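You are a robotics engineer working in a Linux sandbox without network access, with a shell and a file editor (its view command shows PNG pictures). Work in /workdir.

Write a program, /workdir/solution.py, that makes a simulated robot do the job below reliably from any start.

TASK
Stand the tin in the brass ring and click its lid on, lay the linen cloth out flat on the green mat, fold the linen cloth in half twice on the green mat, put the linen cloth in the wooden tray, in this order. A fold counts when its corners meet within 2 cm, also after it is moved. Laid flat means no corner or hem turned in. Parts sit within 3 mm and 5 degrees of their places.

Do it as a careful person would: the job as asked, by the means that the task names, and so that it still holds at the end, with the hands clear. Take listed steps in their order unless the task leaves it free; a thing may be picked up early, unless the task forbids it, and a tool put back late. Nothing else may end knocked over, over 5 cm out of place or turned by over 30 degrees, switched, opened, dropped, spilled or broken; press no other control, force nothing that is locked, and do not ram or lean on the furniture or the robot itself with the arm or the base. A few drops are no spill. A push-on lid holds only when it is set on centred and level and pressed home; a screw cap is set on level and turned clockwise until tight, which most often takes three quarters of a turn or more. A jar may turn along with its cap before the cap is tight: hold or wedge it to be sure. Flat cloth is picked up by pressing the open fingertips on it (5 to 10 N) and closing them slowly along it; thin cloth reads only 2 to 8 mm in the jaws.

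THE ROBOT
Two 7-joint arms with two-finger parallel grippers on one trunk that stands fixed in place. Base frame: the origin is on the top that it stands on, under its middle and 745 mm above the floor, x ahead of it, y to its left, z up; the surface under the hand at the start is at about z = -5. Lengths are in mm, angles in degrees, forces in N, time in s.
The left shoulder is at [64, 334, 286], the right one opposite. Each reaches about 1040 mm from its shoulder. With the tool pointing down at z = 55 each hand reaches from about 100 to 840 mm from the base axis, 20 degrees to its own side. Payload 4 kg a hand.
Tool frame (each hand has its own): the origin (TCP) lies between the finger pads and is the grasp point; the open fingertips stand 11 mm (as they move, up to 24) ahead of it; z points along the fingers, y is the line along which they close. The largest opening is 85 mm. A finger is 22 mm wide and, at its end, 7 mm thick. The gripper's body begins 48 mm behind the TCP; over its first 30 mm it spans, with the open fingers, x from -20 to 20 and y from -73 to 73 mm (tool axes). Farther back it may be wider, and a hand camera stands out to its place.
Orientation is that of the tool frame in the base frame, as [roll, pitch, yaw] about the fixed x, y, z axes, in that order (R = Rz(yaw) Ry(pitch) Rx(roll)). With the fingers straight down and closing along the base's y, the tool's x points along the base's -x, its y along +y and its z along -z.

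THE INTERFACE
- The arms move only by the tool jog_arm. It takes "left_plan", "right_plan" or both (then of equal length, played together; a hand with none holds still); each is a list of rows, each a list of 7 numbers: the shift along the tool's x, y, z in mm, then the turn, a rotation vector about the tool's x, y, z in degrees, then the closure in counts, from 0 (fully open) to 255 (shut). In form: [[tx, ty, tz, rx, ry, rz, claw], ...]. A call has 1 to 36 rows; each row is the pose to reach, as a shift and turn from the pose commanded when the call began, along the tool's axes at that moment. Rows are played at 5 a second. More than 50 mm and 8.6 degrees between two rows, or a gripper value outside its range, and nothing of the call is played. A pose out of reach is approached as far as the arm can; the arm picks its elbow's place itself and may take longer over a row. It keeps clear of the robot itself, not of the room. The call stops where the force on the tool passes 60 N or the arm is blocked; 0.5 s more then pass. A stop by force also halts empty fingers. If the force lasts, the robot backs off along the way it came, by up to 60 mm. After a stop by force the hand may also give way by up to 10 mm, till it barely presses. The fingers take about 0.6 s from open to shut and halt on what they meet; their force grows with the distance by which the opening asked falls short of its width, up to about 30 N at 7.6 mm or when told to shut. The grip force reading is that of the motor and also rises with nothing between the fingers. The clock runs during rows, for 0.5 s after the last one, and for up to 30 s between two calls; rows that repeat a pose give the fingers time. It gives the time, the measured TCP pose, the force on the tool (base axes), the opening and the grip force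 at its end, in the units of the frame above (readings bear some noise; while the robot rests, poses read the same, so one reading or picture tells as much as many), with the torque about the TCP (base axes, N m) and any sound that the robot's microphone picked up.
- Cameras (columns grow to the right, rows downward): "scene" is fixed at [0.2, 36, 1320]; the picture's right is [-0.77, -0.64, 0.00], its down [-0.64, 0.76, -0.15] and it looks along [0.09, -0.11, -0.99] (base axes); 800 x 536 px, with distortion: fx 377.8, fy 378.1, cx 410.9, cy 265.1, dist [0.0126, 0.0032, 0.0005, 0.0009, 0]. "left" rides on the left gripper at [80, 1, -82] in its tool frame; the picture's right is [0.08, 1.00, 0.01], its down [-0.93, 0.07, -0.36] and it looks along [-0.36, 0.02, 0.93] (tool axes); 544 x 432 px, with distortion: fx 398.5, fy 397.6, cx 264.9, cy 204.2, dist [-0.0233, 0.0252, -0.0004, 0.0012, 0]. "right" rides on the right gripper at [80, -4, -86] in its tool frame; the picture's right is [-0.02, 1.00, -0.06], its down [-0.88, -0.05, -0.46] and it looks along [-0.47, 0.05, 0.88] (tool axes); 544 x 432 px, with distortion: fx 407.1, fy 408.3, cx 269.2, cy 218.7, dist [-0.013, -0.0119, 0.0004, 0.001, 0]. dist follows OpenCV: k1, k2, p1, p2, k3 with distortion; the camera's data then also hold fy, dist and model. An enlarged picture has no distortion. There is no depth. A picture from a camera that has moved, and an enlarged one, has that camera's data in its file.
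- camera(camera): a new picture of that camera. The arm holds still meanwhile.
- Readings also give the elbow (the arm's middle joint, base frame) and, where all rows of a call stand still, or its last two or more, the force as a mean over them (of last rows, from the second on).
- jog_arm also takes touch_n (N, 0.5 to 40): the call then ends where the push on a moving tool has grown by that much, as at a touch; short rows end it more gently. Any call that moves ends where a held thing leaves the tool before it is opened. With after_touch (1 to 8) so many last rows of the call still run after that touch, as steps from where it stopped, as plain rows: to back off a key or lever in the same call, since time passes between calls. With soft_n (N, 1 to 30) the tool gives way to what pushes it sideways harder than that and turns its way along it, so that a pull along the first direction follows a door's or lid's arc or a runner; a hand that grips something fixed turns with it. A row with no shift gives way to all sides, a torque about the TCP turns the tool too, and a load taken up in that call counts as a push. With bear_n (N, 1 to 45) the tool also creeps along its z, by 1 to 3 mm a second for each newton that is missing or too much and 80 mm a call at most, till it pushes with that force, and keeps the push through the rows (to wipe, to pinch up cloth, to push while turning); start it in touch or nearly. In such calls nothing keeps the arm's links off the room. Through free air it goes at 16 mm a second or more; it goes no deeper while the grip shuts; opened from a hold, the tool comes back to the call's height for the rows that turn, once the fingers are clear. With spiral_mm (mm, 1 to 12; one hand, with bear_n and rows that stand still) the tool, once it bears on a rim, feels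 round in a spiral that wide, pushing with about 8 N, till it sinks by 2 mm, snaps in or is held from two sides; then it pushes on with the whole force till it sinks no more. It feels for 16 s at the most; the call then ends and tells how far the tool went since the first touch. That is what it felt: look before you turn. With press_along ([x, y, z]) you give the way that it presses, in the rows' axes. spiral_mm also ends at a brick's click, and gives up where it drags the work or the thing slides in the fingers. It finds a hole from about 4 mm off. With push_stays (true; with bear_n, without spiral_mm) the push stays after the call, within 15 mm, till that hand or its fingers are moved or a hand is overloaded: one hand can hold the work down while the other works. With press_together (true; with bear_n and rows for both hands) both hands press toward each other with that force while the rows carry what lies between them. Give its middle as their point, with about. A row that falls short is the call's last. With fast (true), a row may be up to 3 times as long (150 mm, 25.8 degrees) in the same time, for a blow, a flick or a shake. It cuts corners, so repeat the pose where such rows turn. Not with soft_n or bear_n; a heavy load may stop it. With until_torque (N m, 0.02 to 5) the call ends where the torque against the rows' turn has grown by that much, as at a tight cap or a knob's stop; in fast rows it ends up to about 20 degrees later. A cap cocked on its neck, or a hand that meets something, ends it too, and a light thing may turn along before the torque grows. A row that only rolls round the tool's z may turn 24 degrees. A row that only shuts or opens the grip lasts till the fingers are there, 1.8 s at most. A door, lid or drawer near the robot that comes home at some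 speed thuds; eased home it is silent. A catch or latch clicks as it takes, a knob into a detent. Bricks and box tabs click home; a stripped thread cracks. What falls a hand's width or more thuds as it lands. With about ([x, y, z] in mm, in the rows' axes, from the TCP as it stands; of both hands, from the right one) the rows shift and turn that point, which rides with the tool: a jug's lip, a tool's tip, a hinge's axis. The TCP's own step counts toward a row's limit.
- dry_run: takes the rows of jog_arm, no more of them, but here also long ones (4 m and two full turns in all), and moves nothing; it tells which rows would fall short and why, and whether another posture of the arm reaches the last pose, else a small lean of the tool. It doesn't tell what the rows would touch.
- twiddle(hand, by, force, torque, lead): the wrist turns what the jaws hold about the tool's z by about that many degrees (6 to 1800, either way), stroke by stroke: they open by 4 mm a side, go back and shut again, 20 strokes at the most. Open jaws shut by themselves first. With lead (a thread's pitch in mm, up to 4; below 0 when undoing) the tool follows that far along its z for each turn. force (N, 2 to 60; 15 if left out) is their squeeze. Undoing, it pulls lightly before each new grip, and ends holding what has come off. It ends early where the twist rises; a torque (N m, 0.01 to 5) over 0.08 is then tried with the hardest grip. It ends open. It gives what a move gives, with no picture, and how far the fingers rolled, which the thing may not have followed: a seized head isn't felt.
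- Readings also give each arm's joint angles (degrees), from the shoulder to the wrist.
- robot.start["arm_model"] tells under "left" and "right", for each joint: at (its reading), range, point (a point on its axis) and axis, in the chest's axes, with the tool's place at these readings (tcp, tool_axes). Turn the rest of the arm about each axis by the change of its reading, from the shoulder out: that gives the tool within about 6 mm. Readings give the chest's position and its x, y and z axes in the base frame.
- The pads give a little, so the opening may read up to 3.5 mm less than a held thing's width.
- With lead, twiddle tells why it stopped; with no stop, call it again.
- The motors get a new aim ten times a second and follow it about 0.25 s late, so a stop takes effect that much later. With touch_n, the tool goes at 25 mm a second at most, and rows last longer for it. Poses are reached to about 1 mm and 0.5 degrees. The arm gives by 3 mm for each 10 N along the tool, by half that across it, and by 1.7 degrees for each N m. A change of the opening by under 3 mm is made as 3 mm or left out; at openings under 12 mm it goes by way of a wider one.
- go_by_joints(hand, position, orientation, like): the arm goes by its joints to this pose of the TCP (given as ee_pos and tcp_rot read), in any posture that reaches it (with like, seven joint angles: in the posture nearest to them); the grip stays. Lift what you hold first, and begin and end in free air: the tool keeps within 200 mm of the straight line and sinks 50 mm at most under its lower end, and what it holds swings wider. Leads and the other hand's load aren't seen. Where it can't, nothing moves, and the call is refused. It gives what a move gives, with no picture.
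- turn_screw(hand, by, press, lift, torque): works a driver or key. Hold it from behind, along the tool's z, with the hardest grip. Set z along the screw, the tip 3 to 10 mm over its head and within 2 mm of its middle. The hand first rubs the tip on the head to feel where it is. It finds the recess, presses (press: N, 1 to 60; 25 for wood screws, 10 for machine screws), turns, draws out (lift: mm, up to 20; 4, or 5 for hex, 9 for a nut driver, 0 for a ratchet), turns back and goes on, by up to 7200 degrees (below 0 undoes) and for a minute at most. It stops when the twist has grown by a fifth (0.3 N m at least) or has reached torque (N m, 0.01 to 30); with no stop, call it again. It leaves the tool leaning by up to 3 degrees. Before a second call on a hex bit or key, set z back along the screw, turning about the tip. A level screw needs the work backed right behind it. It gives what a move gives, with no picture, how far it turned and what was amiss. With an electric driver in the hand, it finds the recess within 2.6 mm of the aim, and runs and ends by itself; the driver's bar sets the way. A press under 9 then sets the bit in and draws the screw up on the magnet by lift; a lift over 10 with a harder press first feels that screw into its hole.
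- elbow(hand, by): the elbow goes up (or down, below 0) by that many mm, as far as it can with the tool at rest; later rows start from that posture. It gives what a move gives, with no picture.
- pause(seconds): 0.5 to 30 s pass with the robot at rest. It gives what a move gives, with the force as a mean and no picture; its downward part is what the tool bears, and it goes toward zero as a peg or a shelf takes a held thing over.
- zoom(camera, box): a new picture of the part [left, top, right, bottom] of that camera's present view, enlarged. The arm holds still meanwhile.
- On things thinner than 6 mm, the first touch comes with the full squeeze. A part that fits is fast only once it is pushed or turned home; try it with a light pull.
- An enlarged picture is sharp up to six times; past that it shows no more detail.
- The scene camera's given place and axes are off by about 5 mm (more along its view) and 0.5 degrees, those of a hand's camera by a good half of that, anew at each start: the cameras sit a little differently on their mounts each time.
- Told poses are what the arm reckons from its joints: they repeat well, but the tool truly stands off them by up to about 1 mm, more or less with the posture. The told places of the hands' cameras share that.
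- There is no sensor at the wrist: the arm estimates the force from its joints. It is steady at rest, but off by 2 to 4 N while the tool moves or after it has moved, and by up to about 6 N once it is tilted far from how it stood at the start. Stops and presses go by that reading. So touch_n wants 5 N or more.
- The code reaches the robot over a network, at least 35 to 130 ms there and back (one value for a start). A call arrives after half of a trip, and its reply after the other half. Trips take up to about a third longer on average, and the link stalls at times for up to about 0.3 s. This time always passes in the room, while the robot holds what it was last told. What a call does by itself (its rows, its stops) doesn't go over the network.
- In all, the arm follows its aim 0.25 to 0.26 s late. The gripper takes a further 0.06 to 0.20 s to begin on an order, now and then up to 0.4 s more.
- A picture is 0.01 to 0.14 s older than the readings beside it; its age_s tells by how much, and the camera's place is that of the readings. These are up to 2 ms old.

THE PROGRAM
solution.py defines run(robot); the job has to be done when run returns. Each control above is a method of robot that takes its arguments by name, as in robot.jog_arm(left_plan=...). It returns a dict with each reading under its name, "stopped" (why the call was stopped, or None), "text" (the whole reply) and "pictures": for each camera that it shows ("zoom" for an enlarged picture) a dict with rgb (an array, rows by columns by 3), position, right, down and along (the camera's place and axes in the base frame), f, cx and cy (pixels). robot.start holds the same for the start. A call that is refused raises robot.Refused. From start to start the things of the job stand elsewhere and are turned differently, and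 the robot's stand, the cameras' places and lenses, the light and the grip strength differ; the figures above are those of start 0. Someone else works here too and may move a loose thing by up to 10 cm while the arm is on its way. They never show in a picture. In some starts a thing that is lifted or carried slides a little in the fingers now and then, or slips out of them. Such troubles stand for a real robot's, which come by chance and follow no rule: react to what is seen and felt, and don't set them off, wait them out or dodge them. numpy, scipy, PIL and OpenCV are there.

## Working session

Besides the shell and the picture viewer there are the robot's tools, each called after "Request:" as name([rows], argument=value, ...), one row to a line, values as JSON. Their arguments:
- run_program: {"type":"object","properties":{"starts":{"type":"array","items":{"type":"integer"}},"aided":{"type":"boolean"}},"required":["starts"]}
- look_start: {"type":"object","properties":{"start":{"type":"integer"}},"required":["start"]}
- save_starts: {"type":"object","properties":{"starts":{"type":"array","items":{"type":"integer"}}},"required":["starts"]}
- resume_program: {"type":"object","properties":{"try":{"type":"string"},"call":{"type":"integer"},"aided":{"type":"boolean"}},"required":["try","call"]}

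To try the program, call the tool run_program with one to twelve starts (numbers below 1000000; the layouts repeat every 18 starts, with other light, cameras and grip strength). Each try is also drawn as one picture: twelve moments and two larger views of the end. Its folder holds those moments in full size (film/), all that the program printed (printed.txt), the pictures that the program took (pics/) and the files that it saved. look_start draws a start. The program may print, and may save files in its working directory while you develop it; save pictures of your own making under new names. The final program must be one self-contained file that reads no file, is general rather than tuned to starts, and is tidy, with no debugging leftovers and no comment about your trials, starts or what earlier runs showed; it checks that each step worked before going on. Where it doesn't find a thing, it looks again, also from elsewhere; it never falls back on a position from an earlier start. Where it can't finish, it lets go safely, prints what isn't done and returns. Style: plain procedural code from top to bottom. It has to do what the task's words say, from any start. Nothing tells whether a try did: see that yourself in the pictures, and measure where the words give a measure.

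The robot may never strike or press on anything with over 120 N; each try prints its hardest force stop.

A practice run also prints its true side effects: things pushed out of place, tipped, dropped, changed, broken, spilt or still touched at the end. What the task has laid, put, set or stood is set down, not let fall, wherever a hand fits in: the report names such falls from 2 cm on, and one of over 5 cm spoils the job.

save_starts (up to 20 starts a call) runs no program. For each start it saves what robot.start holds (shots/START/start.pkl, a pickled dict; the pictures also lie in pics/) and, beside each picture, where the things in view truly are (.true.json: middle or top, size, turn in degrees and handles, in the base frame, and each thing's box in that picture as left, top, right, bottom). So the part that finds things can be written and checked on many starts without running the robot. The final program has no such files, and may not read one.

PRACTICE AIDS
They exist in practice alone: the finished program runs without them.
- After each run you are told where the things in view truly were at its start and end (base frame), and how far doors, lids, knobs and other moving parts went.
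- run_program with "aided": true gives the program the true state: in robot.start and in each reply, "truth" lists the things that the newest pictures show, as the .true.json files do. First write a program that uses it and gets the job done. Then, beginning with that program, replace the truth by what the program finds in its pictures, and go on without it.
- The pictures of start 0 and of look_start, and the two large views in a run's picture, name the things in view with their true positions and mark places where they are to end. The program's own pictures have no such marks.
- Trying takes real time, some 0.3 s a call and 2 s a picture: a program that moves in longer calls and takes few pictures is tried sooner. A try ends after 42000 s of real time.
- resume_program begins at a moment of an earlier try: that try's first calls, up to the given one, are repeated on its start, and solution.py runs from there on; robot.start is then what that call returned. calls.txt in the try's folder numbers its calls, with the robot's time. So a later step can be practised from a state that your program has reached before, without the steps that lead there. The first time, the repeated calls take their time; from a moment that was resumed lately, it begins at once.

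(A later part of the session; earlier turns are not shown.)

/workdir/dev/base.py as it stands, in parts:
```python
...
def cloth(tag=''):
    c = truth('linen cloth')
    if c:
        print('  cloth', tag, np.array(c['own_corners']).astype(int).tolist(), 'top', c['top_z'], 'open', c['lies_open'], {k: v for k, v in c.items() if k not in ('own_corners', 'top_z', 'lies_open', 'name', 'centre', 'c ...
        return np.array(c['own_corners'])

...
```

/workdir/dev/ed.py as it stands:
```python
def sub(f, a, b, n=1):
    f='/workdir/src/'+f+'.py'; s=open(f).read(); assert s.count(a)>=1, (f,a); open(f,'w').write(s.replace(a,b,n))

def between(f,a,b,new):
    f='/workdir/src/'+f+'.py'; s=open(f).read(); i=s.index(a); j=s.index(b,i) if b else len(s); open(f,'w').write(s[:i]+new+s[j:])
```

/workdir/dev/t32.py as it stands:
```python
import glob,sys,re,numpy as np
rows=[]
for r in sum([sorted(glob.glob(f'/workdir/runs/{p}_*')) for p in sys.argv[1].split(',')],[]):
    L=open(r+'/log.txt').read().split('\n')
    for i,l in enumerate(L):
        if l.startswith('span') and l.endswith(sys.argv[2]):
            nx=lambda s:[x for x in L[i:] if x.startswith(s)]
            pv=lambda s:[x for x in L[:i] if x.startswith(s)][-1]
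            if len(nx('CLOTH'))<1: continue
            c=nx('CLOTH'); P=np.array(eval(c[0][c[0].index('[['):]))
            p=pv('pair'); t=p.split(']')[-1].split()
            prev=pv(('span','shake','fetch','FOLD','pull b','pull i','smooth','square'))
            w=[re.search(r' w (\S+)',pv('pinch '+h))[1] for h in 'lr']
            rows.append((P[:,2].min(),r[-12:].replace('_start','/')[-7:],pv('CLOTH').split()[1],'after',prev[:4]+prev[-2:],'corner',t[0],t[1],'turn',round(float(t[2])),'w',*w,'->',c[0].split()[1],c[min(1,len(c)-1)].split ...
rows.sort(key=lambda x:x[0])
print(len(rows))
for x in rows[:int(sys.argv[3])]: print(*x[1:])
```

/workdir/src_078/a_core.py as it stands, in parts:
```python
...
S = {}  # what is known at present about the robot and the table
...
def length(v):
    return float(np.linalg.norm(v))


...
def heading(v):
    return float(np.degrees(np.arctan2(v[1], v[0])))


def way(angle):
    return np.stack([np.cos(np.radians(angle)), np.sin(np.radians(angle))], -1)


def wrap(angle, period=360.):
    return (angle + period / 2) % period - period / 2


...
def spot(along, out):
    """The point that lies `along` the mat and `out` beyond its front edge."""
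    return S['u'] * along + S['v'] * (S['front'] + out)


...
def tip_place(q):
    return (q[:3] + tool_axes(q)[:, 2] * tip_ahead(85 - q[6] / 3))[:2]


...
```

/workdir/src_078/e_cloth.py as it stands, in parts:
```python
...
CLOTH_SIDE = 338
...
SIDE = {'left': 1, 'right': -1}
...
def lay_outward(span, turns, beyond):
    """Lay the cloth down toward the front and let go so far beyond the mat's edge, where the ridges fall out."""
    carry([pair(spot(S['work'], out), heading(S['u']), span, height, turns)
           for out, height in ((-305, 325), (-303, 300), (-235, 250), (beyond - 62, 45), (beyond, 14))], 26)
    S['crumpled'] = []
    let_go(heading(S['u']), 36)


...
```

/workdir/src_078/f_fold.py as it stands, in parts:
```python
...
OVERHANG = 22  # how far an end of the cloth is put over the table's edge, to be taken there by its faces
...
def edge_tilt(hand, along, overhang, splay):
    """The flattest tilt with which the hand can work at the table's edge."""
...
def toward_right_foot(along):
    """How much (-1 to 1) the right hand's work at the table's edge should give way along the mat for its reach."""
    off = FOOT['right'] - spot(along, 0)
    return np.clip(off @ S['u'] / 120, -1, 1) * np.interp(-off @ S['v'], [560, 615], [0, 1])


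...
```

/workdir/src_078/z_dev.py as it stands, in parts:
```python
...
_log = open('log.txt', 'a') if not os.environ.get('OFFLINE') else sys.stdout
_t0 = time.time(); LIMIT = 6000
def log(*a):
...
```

```bash
cd /workdir/dev; cat > e25.py <<'E'
from ed import sub, between
sub('f_fold', "ARC = (.03, 30), (.2, 92), (.42, 150), (.6, 150), (.8, 98), (.94, 52), (1, 22), (1, 9)\n",
 "ARC = (.03, 30), (.2, 92), (.42, 150), (.6, 150), (.8, 98), (.94, 52), (1, 22), (1, 9)  # (share of the way, height) in a fold\n")
sub('f_fold', "flap = np.interp(tilt, [20, 30], [36, 29])", "flap = np.interp(tilt, [20, 30, 37], [36, 29, 27])")
sub('f_fold', "for tilt in range(60, 7, -1):", "for tilt in range(60 if hand == 'left' else 37, 7, -1):")
sub('f_fold', "way(axis + 90) * 2.3 ", "way(axis + 90) * 4.8 ")
sub('f_fold', "    axis, across, turns = heading(S['u']) + wrap(axis - heading(S['u'])), heading(S['u']) - 90, (0, 180)\n",
 "    axis, turns = heading(S['u']) + wrap(axis - heading(S['u'])), (0, 180)\n")
sub('f_fold', """    half = S['side'] / 2
    rest = spot(S['work'] - 84 + 55 * toward_right_foot(S['work'] - 35), S['table edge'] + OVERHANG - half + 1)
""", """    half, along = S['side'] / 2, S['work'] - 84 + 55 * toward_right_foot(S['work'] - 35)
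    less = np.interp(edge_tilt('right', along, OVERHANG, 0), [20, 37], [8, 3])  # a steep hand misses an end that droops
    rest = spot(along, S['table edge'] + OVERHANG - less - half)
    across = heading(S['u']) - 90 - np.degrees(less / half)
""")
sub('f_fold', "air = rest + S['u'] * 215 + S['v'] * 25", "air = rest + way(across + 90) * 215 + S['v'] * 25")
sub('f_fold', "    if np.abs(overhangs - OVERHANG).max() > 10:\n", "    if np.abs(overhangs - OVERHANG + [0, 4]).max() > 10:\n")
sub('f_fold', "forward * (flaps[hand] + 8)", "forward * (flaps[hand] + 12 + 2 * SIDE[hand])")
sub('e_cloth', """        lay_outward(span, turns, np.interp(cloth['mask'].sum(), [60000, 72000], [8, 32]))  # doubled, it would slide off
""", """        lay_outward(span, turns, safe_overhang(cloth, goals))
""")
sub('e_cloth', "def spread(cloth, goals, by_hem):", '''def safe_overhang(cloth, goals):
    """How far beyond the mat's edge a held side may be let go. Cloth that unfolds there would draw the rest off the table."""
    missing = CLOTH_SIDE - cloth['mask'].sum() / CLOTH_SIDE
    held = [min(cloth['tips'], key=lambda tip: length(tip['at'] - tip_place(q))) for q in goals.values()]
    if min(tip['corner'] for tip in held) < .03:
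        return np.clip(45 - missing, -50, 30)
    return np.interp(missing, [110, 160], [30, 5])


def spread(cloth, goals, by_hem):''')
E
python3 e25.py; python3 t32.py 049,052,053,055,063,078 O 200 | awk '$7<0.03 || $8<0.03 || $6<0.03' | head -50
```

```text
165
055/126 0.51 after pull4] corner 0.0 0.45 turn 5 w 9.6 2.9 -> 0.28 0.28 [-740 -740] rear [-82 -33]
078/165 0.69 after span g corner 0.29 0.0 turn 90 w 3.2 4.5 -> 0.25 0.25 [-740 -740] rear [ 7 16]
055/126 0.83 after span I corner 0.0 0.26 turn 81 w 2.4 2.9 -> 0.71 0.78 [-107  -56] rear [-232 -159]
055/138 0.84 after span g corner 0.85 0.02 turn 0 w 2.4 2.4 -> 0.69 0.95 [-94 -82] rear [-225 -205]
053/110 0.86 after span g corner 0.21 0.01 turn 5 w 2.4 3.2 -> 0.74 1.0 [-93 -81] rear [-238 -215]
055/129 0.74 after span I corner 0.0 0.68 turn -8 w 2.0 2.4 -> 0.73 0.96 [-75 -74] rear [-234 -215]
053/110 0.85 after span g corner 0.58 0.0 turn 3 w 2.0 2.4 -> 0.78 1.0 [-74 -70] rear [-242 -225]
055/143 0.97 after span I corner 0.79 0.01 turn -3 w 2.4 2.0 -> 0.78 0.98 [-74 -60] rear [-238 -233]
053/125 0.98 after span I corner 0.71 0.01 turn 1 w 2.4 2.4 -> 0.75 0.93 [-71 -59] rear [-206 -202]
/049/72 0.97 after pull16 corner 0.02 0.88 turn 87 w 2.5 2.5 -> 0.8 0.98 [-70 -63] rear [-243 -239]
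/049/74 0.87 after span g corner 0.59 0.0 turn 3 w 2.0 2.0 -> 0.73 0.96 [-70 -69] rear [-227 -224]
053/125 0.85 after span g corner 0.0 0.32 turn -1 w 2.4 2.4 -> 0.79 0.99 [-70 -67] rear [-243 -233]
055/129 0.67 after span g corner 0.0 0.92 turn -6 w 2.4 2.0 -> 0.76 0.95 [-69   0] rear [-232 -212]
052/102 0.83 after span g corner 0.41 0.01 turn 3 w 2.4 1.9 -> 0.82 0.98 [-66 -60] rear [-246 -241]
055/143 0.88 after span g corner 0.02 0.79 turn -76 w 2.0 2.0 -> 0.78 0.94 [-65   4] rear [-239 -229]
063/151 0.74 after smoo6] corner 0.02 0.88 turn 2 w 2.1 2.1 -> 0.79 0.97 [-64 -61] rear [-250 -247]
078/167 0.74 after span g corner 0.78 0.01 turn 4 w 2.4 2.4 -> 0.8 0.95 [-64 -57] rear [-252 -245]
078/179 0.57 after span g corner 0.02 0.15 turn -48 w 2.3 2.3 -> 0.75 0.96 [-63 -59] rear [-249 -233]
078/145 0.81 after span g corner 0.78 0.0 turn 7 w 1.7 2.0 -> 0.81 0.99 [-62 -49] rear [-261 -249]
078/175 0.57 after span g corner 0.0 0.94 turn -22 w 1.9 2.2 -> 0.68 0.83 [-62  -8] rear [-208 -169]
055/128 0.6 after span g corner 0.22 0.0 turn 78 w 1.9 1.9 -> 0.66 0.82 [-57   2] rear [-233 -149]
055/141 0.67 after span g corner 0.2 0.0 turn 98 w 3.1 6.0 -> 0.48 0.65 [-51   1] rear [-146 -107]
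055/141 0.72 after span I corner 0.75 0.01 turn 2 w 2.3 2.9 -> 0.81 0.96 [-45  -7] rear [-239 -223]
055/140 0.88 after span I corner 0.94 0.0 turn 90 w 2.1 3.1 -> 0.8 0.94 [-8  1] rear [-238 -208]
055/141 0.76 after span g corner 0.0 0.61 turn -9 w 2.1 4.7 -> 0.75 0.9 [-1  1] rear [-236 -204]
055/128 0.69 after span g corner 0.9 0.0 turn 6 w 1.9 1.9 -> 0.78 0.88 [0 3] rear [-240 -210]
055/140 0.68 after span I corner 0.0 0.51 turn 13 w 2.1 2.1 -> 0.77 0.89 [1 1] rear [-239 -211]
055/140 0.84 after span I corner 0.91 0.0 turn 3 w 2.1 2.1 -> 0.74 0.86 [2 3] rear [-240 -208]
```

```bash
cd /workdir/dev; cat > e26.py <<'E'
from ed import sub, between
between('e_cloth', "def safe_overhang(", "def spread(", '''def safe_overhang(cloth, goals):
    """How far beyond the mat's edge a held side may be let go. Cloth that unfolds there would draw the rest off the table.

    Only the front side has been wiped flat before, so at any other side all that is missing may be rolled in.
    """
    missing = CLOTH_SIDE - cloth['mask'].sum() / CLOTH_SIDE
    if min(q[:2] @ S['v'] for q in goals.values()) < cloth['middle'] @ S['v']:
        return np.clip(45 - missing, -50, 30)
    return np.interp(missing, [110, 160], [30, 5])


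''')
E
python3 e26.py; cd ..; grep -n "def safe_overhang" -A26 src/e_cloth.py; sed -i 's/LIMIT = 6000/LIMIT = 3600/' src/z_dev.py; cat src/*.py dev/guard.py > solution.py; python3 -m pyflakes solution.py 2>/dev/null | head; cd dev; python3 t23.py 2>&1 | tail -8
```

```text
313:def safe_overhang(cloth, goals):
314-    """How far beyond the mat's edge a held side may be let go. Cloth that unfolds there would draw the rest off the table.
315-
316-    Only the front side has been wiped flat before, so at any other side all that is missing may be rolled in.
317-    """
318-    missing = CLOTH_SIDE - cloth['mask'].sum() / CLOTH_SIDE
319-    if min(q[:2] @ S['v'] for q in goals.values()) < cloth['middle'] @ S['v']:
320-        return np.clip(45 - missing, -50, 30)
321-    return np.interp(missing, [110, 160], [30, 5])
322-
323-
324-def spread(cloth, goals, by_hem):
325-    """Hang the cloth from two points and lay it down. A held hem has to lead, or it would end folded back."""
326-    inward = leads_inward(tip_place(goals['left']), tip_place(goals['right']), cloth['middle'])
327-    span, turns = hang(goals)
328-    by_hem = by_hem and 275 < span < 330
329-    log('span', span, ('I' if inward else 'O') if by_hem else 'g')
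330-    if by_hem and not inward:
331-        lay_outward(span, turns, safe_overhang(cloth, goals))
332-    else:
333-        lay_inward(span, turns, by_hem)
334-
335-
336-def slide(*paths):
337-    """Set shut fingertips on the cloth and move each along its path of (xy, depth of press). False if out of reach.
338-
339-    Fingertips that glide over the cloth go with the flat of a finger ahead, or the slit between them would catch it.
101 33 1.0 115593 2 [[0, 5], [2, 5]] 0.8
91 33 0.99 114431 3 [[6, 1], [4, 1], [2, 7], [4, 7], [0, 3]] 2.9
108 44 1.0 117404 5 [[4, 7], [2, 7], 'square', 'square', 'square'] 1.32
116 36 0.95 111154 4 [[6, 1], [4, 1], [2, 7], [0, 5], [2, 5], [0, 3]] 2.74
123 34 0.99 114127 0 [] 0.47
125 56 0.93 106800 2 [[2, 5], [0, 5], [2, 7], [6, 3], [6, 1]] 2.5
132 73 0.95 111899 7 [[4, 1], [0, 3], [6, 1], [2, 7], [6, 3], 'square', 'square', 'square'] 3.02
142 61 0.94 108270 6 [[0, 3], [6, 3], [2, 5], [4, 1], [0, 5], [4, 7], [2, 7]] 2.38
```

Request:
run_program(starts=[180,182,183,185,186,187,188,190,192,193,195,197], aided=true)

```text
start 180: the program ran to its end; ended at 1971 s after 734 calls; force stops 0; side effects: none; picture: runs/079_start180/film.png
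truly, at the start (base frame, mm): wooden tray middle [666.0, -292.0, 7.0], turned 144.0 degrees; wax tin middle [653.0, -318.0, 16.0], turned 144.0 degrees; tin lid middle [590.0, -261.0, 7.0], turned 144.0 degrees; linen cloth middle [444.0, -433.0, 14.0], its own corners [[457.0, -403.0, -5.0], [445.0, -303.0, 8.0], [365.0, -499.0, -5.0], [478.0, -511.0, -5.0]], 28% lying open; green mat top [101.0, -75.0, -5.0], turned 139.0 degrees; wooden tray top [635.0, -269.0, 1.0], turned 144.0 degrees; spring quoin middle [606.0, -728.0, 12.0], turned 87.0 degrees; metal furniture bar middle [660.0, -664.0, 6.0], turned 141.0 degrees; wooden reglet middle [666.0, -614.0, 6.0], turned 139.0 degrees; letter i block middle [655.0, -537.0, 6.0], turned 164.0 degrees; star block middle [728.0, -530.0, 6.0], turned 172.0 degrees
truly, at the end (base frame, mm): wooden tray middle [672.0, -288.0, 7.0], turned 142.0 degrees; wax tin middle [744.0, -370.0, 16.0], turned 159.0 degrees; tin lid middle [744.0, -370.0, 27.0], turned 117.0 degrees; linen cloth middle [647.0, -251.0, 4.0], its own corners [[636.0, -143.0, 1.0], [637.0, -143.0, 2.0], [630.0, -141.0, 5.0], [639.0, -141.0, 5.0]], 26% lying open; green mat top [101.0, -75.0, -5.0], turned 139.0 degrees; wooden tray top [642.0, -265.0, 1.0], turned 142.0 degrees; letter i block middle [655.0, -537.0, 6.0], turned 164.0 degrees; star block middle [728.0, -530.0, 6.0], turned 172.0 degrees; wooden reglet middle [666.0, -614.0, 6.0], turned 139.0 degrees

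start 182: the program ran to its end; ended at 1456 s after 582 calls; force stops 0; side effects: none; picture: runs/079_start182/film.png
truly, at the start (base frame, mm): wooden tray middle [629.0, -328.0, 6.0], turned 125.0 degrees; wax tin middle [607.0, -351.0, 16.0], turned 125.0 degrees; tin lid middle [564.0, -272.0, 6.0], turned 125.0 degrees; linen cloth middle [491.0, -532.0, 14.0], its own corners [[518.0, -520.0, -6.0], [517.0, -413.0, 9.0], [377.0, -573.0, -6.0], [513.0, -598.0, -6.0]], 25% lying open; green mat top [139.0, -99.0, -7.0], turned 132.0 degrees; wooden tray top [606.0, -294.0, 0.0], turned 125.0 degrees; letter i block middle [626.0, -632.0, 4.0], turned 113.0 degrees; metal furniture bar middle [547.0, -702.0, 4.0], turned 148.0 degrees; star block middle [717.0, -612.0, 5.0], turned 105.0 degrees; wooden reglet middle [659.0, -722.0, 3.0], turned 111.0 degrees; spring quoin middle [534.0, -799.0, 11.0], turned 86.0 degrees; letter b block middle [749.0, -675.0, 5.0], turned 112.0 degrees
truly, at the end (base frame, mm): wooden tray middle [635.0, -331.0, 6.0], turned 122.0 degrees; wax tin middle [677.0, -440.0, 16.0], turned 126.0 degrees; tin lid middle [677.0, -440.0, 28.0], turned 105.0 degrees; linen cloth middle [623.0, -285.0, 2.0], its own corners [[651.0, -180.0, 0.0], [650.0, -185.0, 21.0], [653.0, -178.0, 6.0], [655.0, -180.0, 0.0]], 26% lying open; green mat top [139.0, -99.0, -7.0], turned 132.0 degrees; wooden tray top [614.0, -296.0, 0.0], turned 122.0 degrees; letter i block middle [626.0, -632.0, 4.0], turned 113.0 degrees; star block middle [717.0, -612.0, 5.0], turned 105.0 degrees

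start 183: the program ran to its end; ended at 1097 s after 448 calls; force stops 0; side effects: none; picture: runs/079_start183/film.png
truly, at the start (base frame, mm): wooden tray middle [683.0, -161.0, 8.0], turned 149.0 degrees; wax tin middle [672.0, -189.0, 17.0], turned 149.0 degrees; tin lid middle [604.0, -136.0, 8.0], turned 149.0 degrees; linen cloth middle [493.0, -361.0, 17.0], its own corners [[508.0, -340.0, -4.0], [500.0, -236.0, 10.0], [395.0, -400.0, -4.0], [558.0, -458.0, -4.0]], 27% lying open; green mat top [123.0, -26.0, -4.0], turned 145.0 degrees; wooden tray top [650.0, -141.0, 2.0], turned 149.0 degrees
truly, at the end (base frame, mm): wooden tray middle [684.0, -160.0, 8.0], turned 149.0 degrees; wax tin middle [765.0, -233.0, 17.0], turned 154.0 degrees; tin lid middle [765.0, -233.0, 29.0], turned -177.0 degrees; linen cloth middle [666.0, -126.0, 6.0], its own corners [[646.0, -18.0, 10.0], [630.0, -17.0, 3.0], [626.0, -17.0, 2.0], [674.0, -39.0, 8.0]], 26% lying open; green mat top [123.0, -26.0, -4.0], turned 145.0 degrees; wooden tray top [651.0, -140.0, 2.0], turned 149.0 degrees; letter i block middle [726.0, -385.0, 7.0], turned 137.0 degrees; star block middle [781.0, -446.0, 7.0], turned 145.0 degrees; wooden reglet middle [724.0, -490.0, 5.0], turned 164.0 degrees

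start 185: the program ran to its end; ended at 2452 s after 951 calls; force stops 0; side effects: linen is still touched; picture: runs/079_start185/film.png
truly, at the start (base frame, mm): wooden tray middle [606.0, -463.0, 4.0], turned 131.0 degrees; wax tin middle [588.0, -484.0, 12.0], turned 131.0 degrees; tin lid middle [543.0, -418.0, 4.0], turned 131.0 degrees; linen cloth middle [386.0, -656.0, 11.0], its own corners [[420.0, -635.0, -7.0], [411.0, -532.0, 19.0], [271.0, -677.0, -7.0], [414.0, -756.0, -7.0]], 27% lying open; green mat top [107.0, -165.0, -7.0], turned 130.0 degrees; wooden tray top [583.0, -436.0, -1.0], turned 131.0 degrees; letter i block middle [561.0, -643.0, 5.0], turned 159.0 degrees; wooden reglet middle [545.0, -733.0, 3.0], turned 156.0 degrees
truly, at the end (base frame, mm): wooden tray middle [607.0, -463.0, 4.0], turned 131.0 degrees; wax tin middle [658.0, -550.0, 12.0], turned 131.0 degrees; tin lid middle [658.0, -550.0, 23.0], turned 130.0 degrees; linen cloth middle [286.0, -209.0, -1.0], its own corners [[174.0, -194.0, -1.0], [182.0, -189.0, 6.0], [193.0, -191.0, -7.0], [193.0, -185.0, 4.0]], 24% lying open; green mat top [107.0, -165.0, -7.0], turned 130.0 degrees; wooden tray top [583.0, -436.0, -1.0], turned 131.0 degrees; letter i block middle [561.0, -643.0, 5.0], turned 159.0 degrees

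start 186: the program ran to its end; ended at 796 s after 324 calls; force stops 0; side effects: none; picture: runs/079_start186/film.png
truly, at the start (base frame, mm): wooden tray middle [743.0, -280.0, 4.0], turned 138.0 degrees; wax tin middle [726.0, -307.0, 13.0], turned 138.0 degrees; tin lid middle [669.0, -240.0, 4.0], turned 138.0 degrees; linen cloth middle [573.0, -529.0, 10.0], its own corners [[606.0, -514.0, -8.0], [633.0, -403.0, 8.0], [483.0, -568.0, -8.0], [584.0, -673.0, -8.0]], 30% lying open; green mat top [176.0, -103.0, -8.0], turned 142.0 degrees; wooden tray top [714.0, -254.0, -2.0], turned 138.0 degrees; spring quoin middle [683.0, -696.0, 9.0], turned 113.0 degrees; wooden reglet middle [749.0, -591.0, 2.0], turned 148.0 degrees; letter i block middle [749.0, -516.0, 4.0], turned 172.0 degrees; metal furniture bar middle [756.0, -660.0, 2.0], turned 150.0 degrees; star block middle [806.0, -513.0, 4.0], turned -166.0 degrees
truly, at the end (base frame, mm): wooden tray middle [743.0, -280.0, 4.0], turned 138.0 degrees; wax tin middle [810.0, -370.0, 13.0], turned 137.0 degrees; tin lid middle [810.0, -370.0, 26.0], turned 136.0 degrees; linen cloth middle [715.0, -248.0, 3.0], its own corners [[719.0, -134.0, 8.0], [716.0, -136.0, 0.0], [729.0, -146.0, 11.0], [718.0, -138.0, 9.0]], 25% lying open; green mat top [176.0, -103.0, -8.0], turned 142.0 degrees; wooden tray top [714.0, -254.0, -2.0], turned 138.0 degrees; star block middle [806.0, -513.0, 4.0], turned -166.0 degrees; wooden reglet middle [749.0, -591.0, 2.0], turned 148.0 degrees; letter b block middle [906.0, -573.0, 3.0], turned 110.0 degrees

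start 187: the program ran to its end; ended at 2372 s after 929 calls; force stops 0; side effects: linen is still touched; picture: runs/079_start187/film.png
truly, at the start (base frame, mm): wooden tray middle [578.0, -338.0, 10.0], turned 135.0 degrees; wax tin middle [560.0, -363.0, 19.0], turned 135.0 degrees; tin lid middle [508.0, -296.0, 10.0], turned 135.0 degrees; linen cloth middle [355.0, -462.0, 21.0], its own corners [[385.0, -455.0, -1.0], [392.0, -357.0, -1.0], [260.0, -506.0, -1.0], [355.0, -572.0, -1.0]], 27% lying open; green mat top [57.0, -70.0, -2.0], turned 132.0 degrees; wooden tray top [551.0, -311.0, 4.0], turned 135.0 degrees; letter i block middle [577.0, -566.0, 9.0], turned 169.0 degrees; wooden reglet middle [560.0, -661.0, 8.0], turned 144.0 degrees; star block middle [604.0, -628.0, 9.0], turned 132.0 degrees; metal furniture bar middle [500.0, -695.0, 8.0], turned 121.0 degrees; spring quoin middle [438.0, -757.0, 16.0], turned 88.0 degrees; letter b block middle [674.0, -620.0, 10.0], turned 157.0 degrees
truly, at the end (base frame, mm): wooden tray middle [579.0, -333.0, 10.0], turned 133.0 degrees; wax tin middle [635.0, -425.0, 19.0], turned 135.0 degrees; tin lid middle [635.0, -425.0, 31.0], turned 132.0 degrees; linen cloth middle [379.0, -61.0, -7.0], its own corners [[345.0, 128.0, -65.0], [151.0, -43.0, -1.0], [369.0, -291.0, 5.0], [553.0, -101.0, -47.0]], 84% lying open; green mat top [57.0, -70.0, -2.0], turned 132.0 degrees; wooden tray top [553.0, -304.0, 4.0], turned 133.0 degrees

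start 188: the program ran to its end; ended at 1196 s after 477 calls; force stops 0; side effects: none; picture: runs/079_start188/film.png
truly, at the start (base frame, mm): wooden tray middle [542.0, -462.0, 7.0], turned 127.0 degrees; wax tin middle [521.0, -484.0, 16.0], turned 127.0 degrees; tin lid middle [478.0, -411.0, 7.0], turned 127.0 degrees; linen cloth middle [301.0, -586.0, 16.0], its own corners [[329.0, -569.0, -4.0], [347.0, -467.0, 3.0], [199.0, -608.0, -4.0], [257.0, -715.0, -4.0]], 31% lying open; green mat top [81.0, -131.0, -5.0], turned 123.0 degrees; wooden tray top [518.0, -432.0, 2.0], turned 127.0 degrees; letter i block middle [512.0, -685.0, 6.0], turned 83.0 degrees
truly, at the end (base frame, mm): wooden tray middle [543.0, -460.0, 7.0], turned 129.0 degrees; wax tin middle [595.0, -556.0, 16.0], turned 143.0 degrees; tin lid middle [595.0, -556.0, 28.0], turned 127.0 degrees; linen cloth middle [525.0, -425.0, 5.0], its own corners [[545.0, -325.0, 15.0], [540.0, -313.0, 8.0], [541.0, -314.0, 6.0], [537.0, -314.0, 6.0]], 25% lying open; green mat top [81.0, -131.0, -5.0], turned 123.0 degrees; wooden tray top [519.0, -430.0, 2.0], turned 129.0 degrees; letter i block middle [512.0, -685.0, 6.0], turned 83.0 degrees; star block middle [597.0, -746.0, 8.0], turned 101.0 degrees

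start 190: the program ran to its end; ended at 201 s after 101 calls; force stops 0; side effects: none; picture: runs/079_start190/film.png
truly, at the start (base frame, mm): wooden tray middle [486.0, -421.0, 11.0], turned 126.0 degrees; wax tin middle [464.0, -442.0, 20.0], turned 126.0 degrees; tin lid middle [423.0, -367.0, 11.0], turned 126.0 degrees; linen cloth middle [251.0, -601.0, 22.0], its own corners [[280.0, -612.0, 0.0], [328.0, -511.0, 14.0], [150.0, -623.0, 0.0], [274.0, -681.0, 0.0]], 23% lying open; green mat top [24.0, -88.0, -1.0], turned 123.0 degrees; wooden tray top [463.0, -389.0, 5.0], turned 126.0 degrees; letter i block middle [406.0, -662.0, 11.0], turned 155.0 degrees; wooden reglet middle [387.0, -722.0, 9.0], turned 147.0 degrees; star block middle [501.0, -706.0, 11.0], turned 101.0 degrees; spring quoin middle [308.0, -781.0, 16.0], turned 109.0 degrees; metal furniture bar middle [405.0, -821.0, 9.0], turned 116.0 degrees; letter b block middle [507.0, -820.0, 11.0], turned 145.0 degrees
truly, at the end (base frame, mm): wooden tray middle [487.0, -423.0, 11.0], turned 126.0 degrees; wax tin middle [533.0, -524.0, 32.0], turned -145.0 degrees; tin lid middle [424.0, -369.0, 11.0], turned 126.0 degrees; linen cloth middle [251.0, -601.0, 22.0], its own corners [[280.0, -612.0, 0.0], [328.0, -511.0, 14.0], [150.0, -623.0, 0.0], [274.0, -681.0, 0.0]], 23% lying open; green mat top [24.0, -88.0, -1.0], turned 123.0 degrees; wooden tray top [465.0, -392.0, 5.0], turned 126.0 degrees; star block middle [501.0, -706.0, 11.0], turned 101.0 degrees; wooden reglet middle [387.0, -722.0, 9.0], turned 147.0 degrees; letter i block middle [406.0, -662.0, 11.0], turned 155.0 degrees; letter b block middle [507.0, -820.0, 11.0], turned 145.0 degrees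; metal furniture bar middle [405.0, -821.0, 9.0], turned 116.0 degrees; spring quoin middle [308.0, -781.0, 16.0], turned 109.0 degrees; type chase middle [600.0, -951.0, 11.0], turned 115.0 degrees
Stopped: the tin could not be made out. Not done: standing the tin in the ring; clicking the lid on; laying the cloth flat, folding it twice and putting it in the tray.

start 192: the program ran to its end; ended at 1020 s after 414 calls; force stops 0; side effects: none; picture: runs/079_start192/film.png
truly, at the start (base frame, mm): wooden tray middle [540.0, -444.0, 5.0], turned 124.0 degrees; wax tin middle [518.0, -465.0, 14.0], turned 124.0 degrees; tin lid middle [478.0, -388.0, 5.0], turned 124.0 degrees; linen cloth middle [331.0, -637.0, 13.0], its own corners [[353.0, -601.0, -6.0], [351.0, -508.0, 10.0], [254.0, -707.0, 6.0], [360.0, -739.0, -6.0]], 28% lying open; green mat top [35.0, -116.0, -7.0], turned 128.0 degrees; wooden tray top [518.0, -412.0, -1.0], turned 124.0 degrees; letter i block middle [470.0, -654.0, 5.0], turned 130.0 degrees; metal furniture bar middle [431.0, -726.0, 3.0], turned 118.0 degrees; star block middle [573.0, -693.0, 6.0], turned 163.0 degrees; wooden reglet middle [504.0, -770.0, 3.0], turned 115.0 degrees; spring quoin middle [419.0, -870.0, 10.0], turned 138.0 degrees; letter b block middle [584.0, -816.0, 5.0], turned 138.0 degrees
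truly, at the end (base frame, mm): wooden tray middle [540.0, -444.0, 5.0], turned 124.0 degrees; wax tin middle [585.0, -545.0, 14.0], turned 124.0 degrees; tin lid middle [585.0, -545.0, 26.0], turned 125.0 degrees; linen cloth middle [530.0, -407.0, 5.0], its own corners [[547.0, -294.0, 4.0], [550.0, -304.0, 5.0], [544.0, -297.0, 0.0], [550.0, -296.0, 4.0]], 25% lying open; green mat top [35.0, -116.0, -7.0], turned 128.0 degrees; wooden tray top [519.0, -412.0, -1.0], turned 124.0 degrees; metal furniture bar middle [431.0, -726.0, 3.0], turned 118.0 degrees; letter i block middle [470.0, -654.0, 5.0], turned 130.0 degrees; wooden reglet middle [504.0, -770.0, 3.0], turned 115.0 degrees; spring quoin middle [419.0, -870.0, 10.0], turned 138.0 degrees; star block middle [573.0, -693.0, 6.0], turned 163.0 degrees
Stopped: the cloth was not found. Not done: laying the cloth flat, folding it twice and putting it in the tray.

start 193: the program ran to its end; ended at 2258 s after 898 calls; force stops 0; side effects: none; picture: runs/079_start193/film.png
truly, at the start (base frame, mm): wooden tray middle [533.0, -450.0, 11.0], turned 120.0 degrees; wax tin middle [508.0, -470.0, 21.0], turned 120.0 degrees; tin lid middle [472.0, -388.0, 11.0], turned 120.0 degrees; linen cloth middle [267.0, -613.0, 18.0], its own corners [[292.0, -585.0, -1.0], [297.0, -495.0, 13.0], [195.0, -688.0, -1.0], [305.0, -673.0, -1.0]], 26% lying open; green mat top [61.0, -109.0, -1.0], turned 123.0 degrees; wooden tray top [512.0, -415.0, 5.0], turned 120.0 degrees; letter i block middle [490.0, -692.0, 10.0], turned 132.0 degrees; wooden reglet middle [451.0, -752.0, 8.0], turned 112.0 degrees; star block middle [572.0, -707.0, 10.0], turned 111.0 degrees
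truly, at the end (base frame, mm): wooden tray middle [538.0, -458.0, 11.0], turned 121.0 degrees; wax tin middle [578.0, -565.0, 21.0], turned 120.0 degrees; tin lid middle [578.0, -565.0, 33.0], turned 121.0 degrees; linen cloth middle [289.0, -198.0, 4.0], its own corners [[350.0, -72.0, 0.0], [347.0, -71.0, 4.0], [141.0, -201.0, -1.0], [140.0, -207.0, -1.0]], 38% lying open; green mat top [61.0, -109.0, -1.0], turned 123.0 degrees; wooden tray top [517.0, -423.0, 5.0], turned 121.0 degrees

start 195: the program ran to its end; ended at 903 s after 381 calls; force stops 0; side effects: none; picture: runs/079_start195/film.png
truly, at the start (base frame, mm): wooden tray middle [689.0, -278.0, 6.0], turned 140.0 degrees; wax tin middle [674.0, -304.0, 15.0], turned 140.0 degrees; tin lid middle [615.0, -241.0, 6.0], turned 140.0 degrees; linen cloth middle [447.0, -466.0, 15.0], its own corners [[473.0, -452.0, -5.0], [467.0, -355.0, -5.0], [338.0, -500.0, -5.0], [482.0, -579.0, -5.0]], 28% lying open; green mat top [127.0, -68.0, -6.0], turned 138.0 degrees; wooden tray top [660.0, -253.0, 0.0], turned 140.0 degrees; spring quoin middle [591.0, -729.0, 10.0], turned 157.0 degrees; wooden reglet middle [663.0, -578.0, 5.0], turned 124.0 degrees; letter i block middle [668.0, -491.0, 6.0], turned 109.0 degrees
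truly, at the end (base frame, mm): wooden tray middle [690.0, -277.0, 6.0], turned 139.0 degrees; wax tin middle [759.0, -362.0, 15.0], turned 140.0 degrees; tin lid middle [759.0, -362.0, 27.0], turned 140.0 degrees; linen cloth middle [659.0, -241.0, 2.0], its own corners [[660.0, -129.0, 2.0], [661.0, -129.0, 1.0], [665.0, -136.0, 7.0], [658.0, -132.0, 9.0]], 25% lying open; green mat top [127.0, -68.0, -6.0], turned 138.0 degrees; wooden tray top [661.0, -251.0, 0.0], turned 139.0 degrees; letter i block middle [668.0, -491.0, 6.0], turned 109.0 degrees; star block middle [744.0, -535.0, 5.0], turned 113.0 degrees; wooden reglet middle [663.0, -578.0, 5.0], turned 124.0 degrees; letter b block middle [824.0, -578.0, 5.0], turned 149.0 degrees

start 197: the program ran to its end; ended at 1178 s after 488 calls; force stops 0; side effects: none; picture: runs/079_start197/film.png
truly, at the start (base frame, mm): wooden tray middle [558.0, -339.0, 8.0], turned 97.0 degrees; wax tin middle [530.0, -347.0, 16.0], turned 97.0 degrees; tin lid middle [529.0, -266.0, 8.0], turned 97.0 degrees; linen cloth middle [250.0, -366.0, 13.0], its own corners [[288.0, -373.0, -3.0], [365.0, -292.0, 9.0], [125.0, -330.0, -3.0], [171.0, -448.0, -3.0]], 29% lying open; green mat top [240.0, 153.0, -4.0], turned 102.0 degrees; wooden tray top [553.0, -303.0, 2.0], turned 97.0 degrees; letter i block middle [409.0, -547.0, 8.0], turned 110.0 degrees; star block middle [501.0, -634.0, 8.0], turned 142.0 degrees; wooden reglet middle [385.0, -665.0, 6.0], turned 86.0 degrees; metal furniture bar middle [311.0, -607.0, 6.0], turned 95.0 degrees; letter b block middle [437.0, -705.0, 7.0], turned 108.0 degrees; spring quoin middle [230.0, -630.0, 12.0], turned 75.0 degrees
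truly, at the end (base frame, mm): wooden tray middle [558.0, -339.0, 8.0], turned 97.0 degrees; wax tin middle [552.0, -443.0, 16.0], turned 98.0 degrees; tin lid middle [552.0, -443.0, 27.0], turned 97.0 degrees; linen cloth middle [569.0, -301.0, 5.0], its own corners [[628.0, -214.0, 8.0], [635.0, -203.0, 7.0], [638.0, -213.0, 4.0], [630.0, -213.0, 3.0]], 26% lying open; green mat top [240.0, 153.0, -4.0], turned 102.0 degrees; wooden tray top [553.0, -303.0, 2.0], turned 97.0 degrees; letter i block middle [409.0, -547.0, 8.0], turned 110.0 degrees; star block middle [501.0, -634.0, 8.0], turned 142.0 degrees
```

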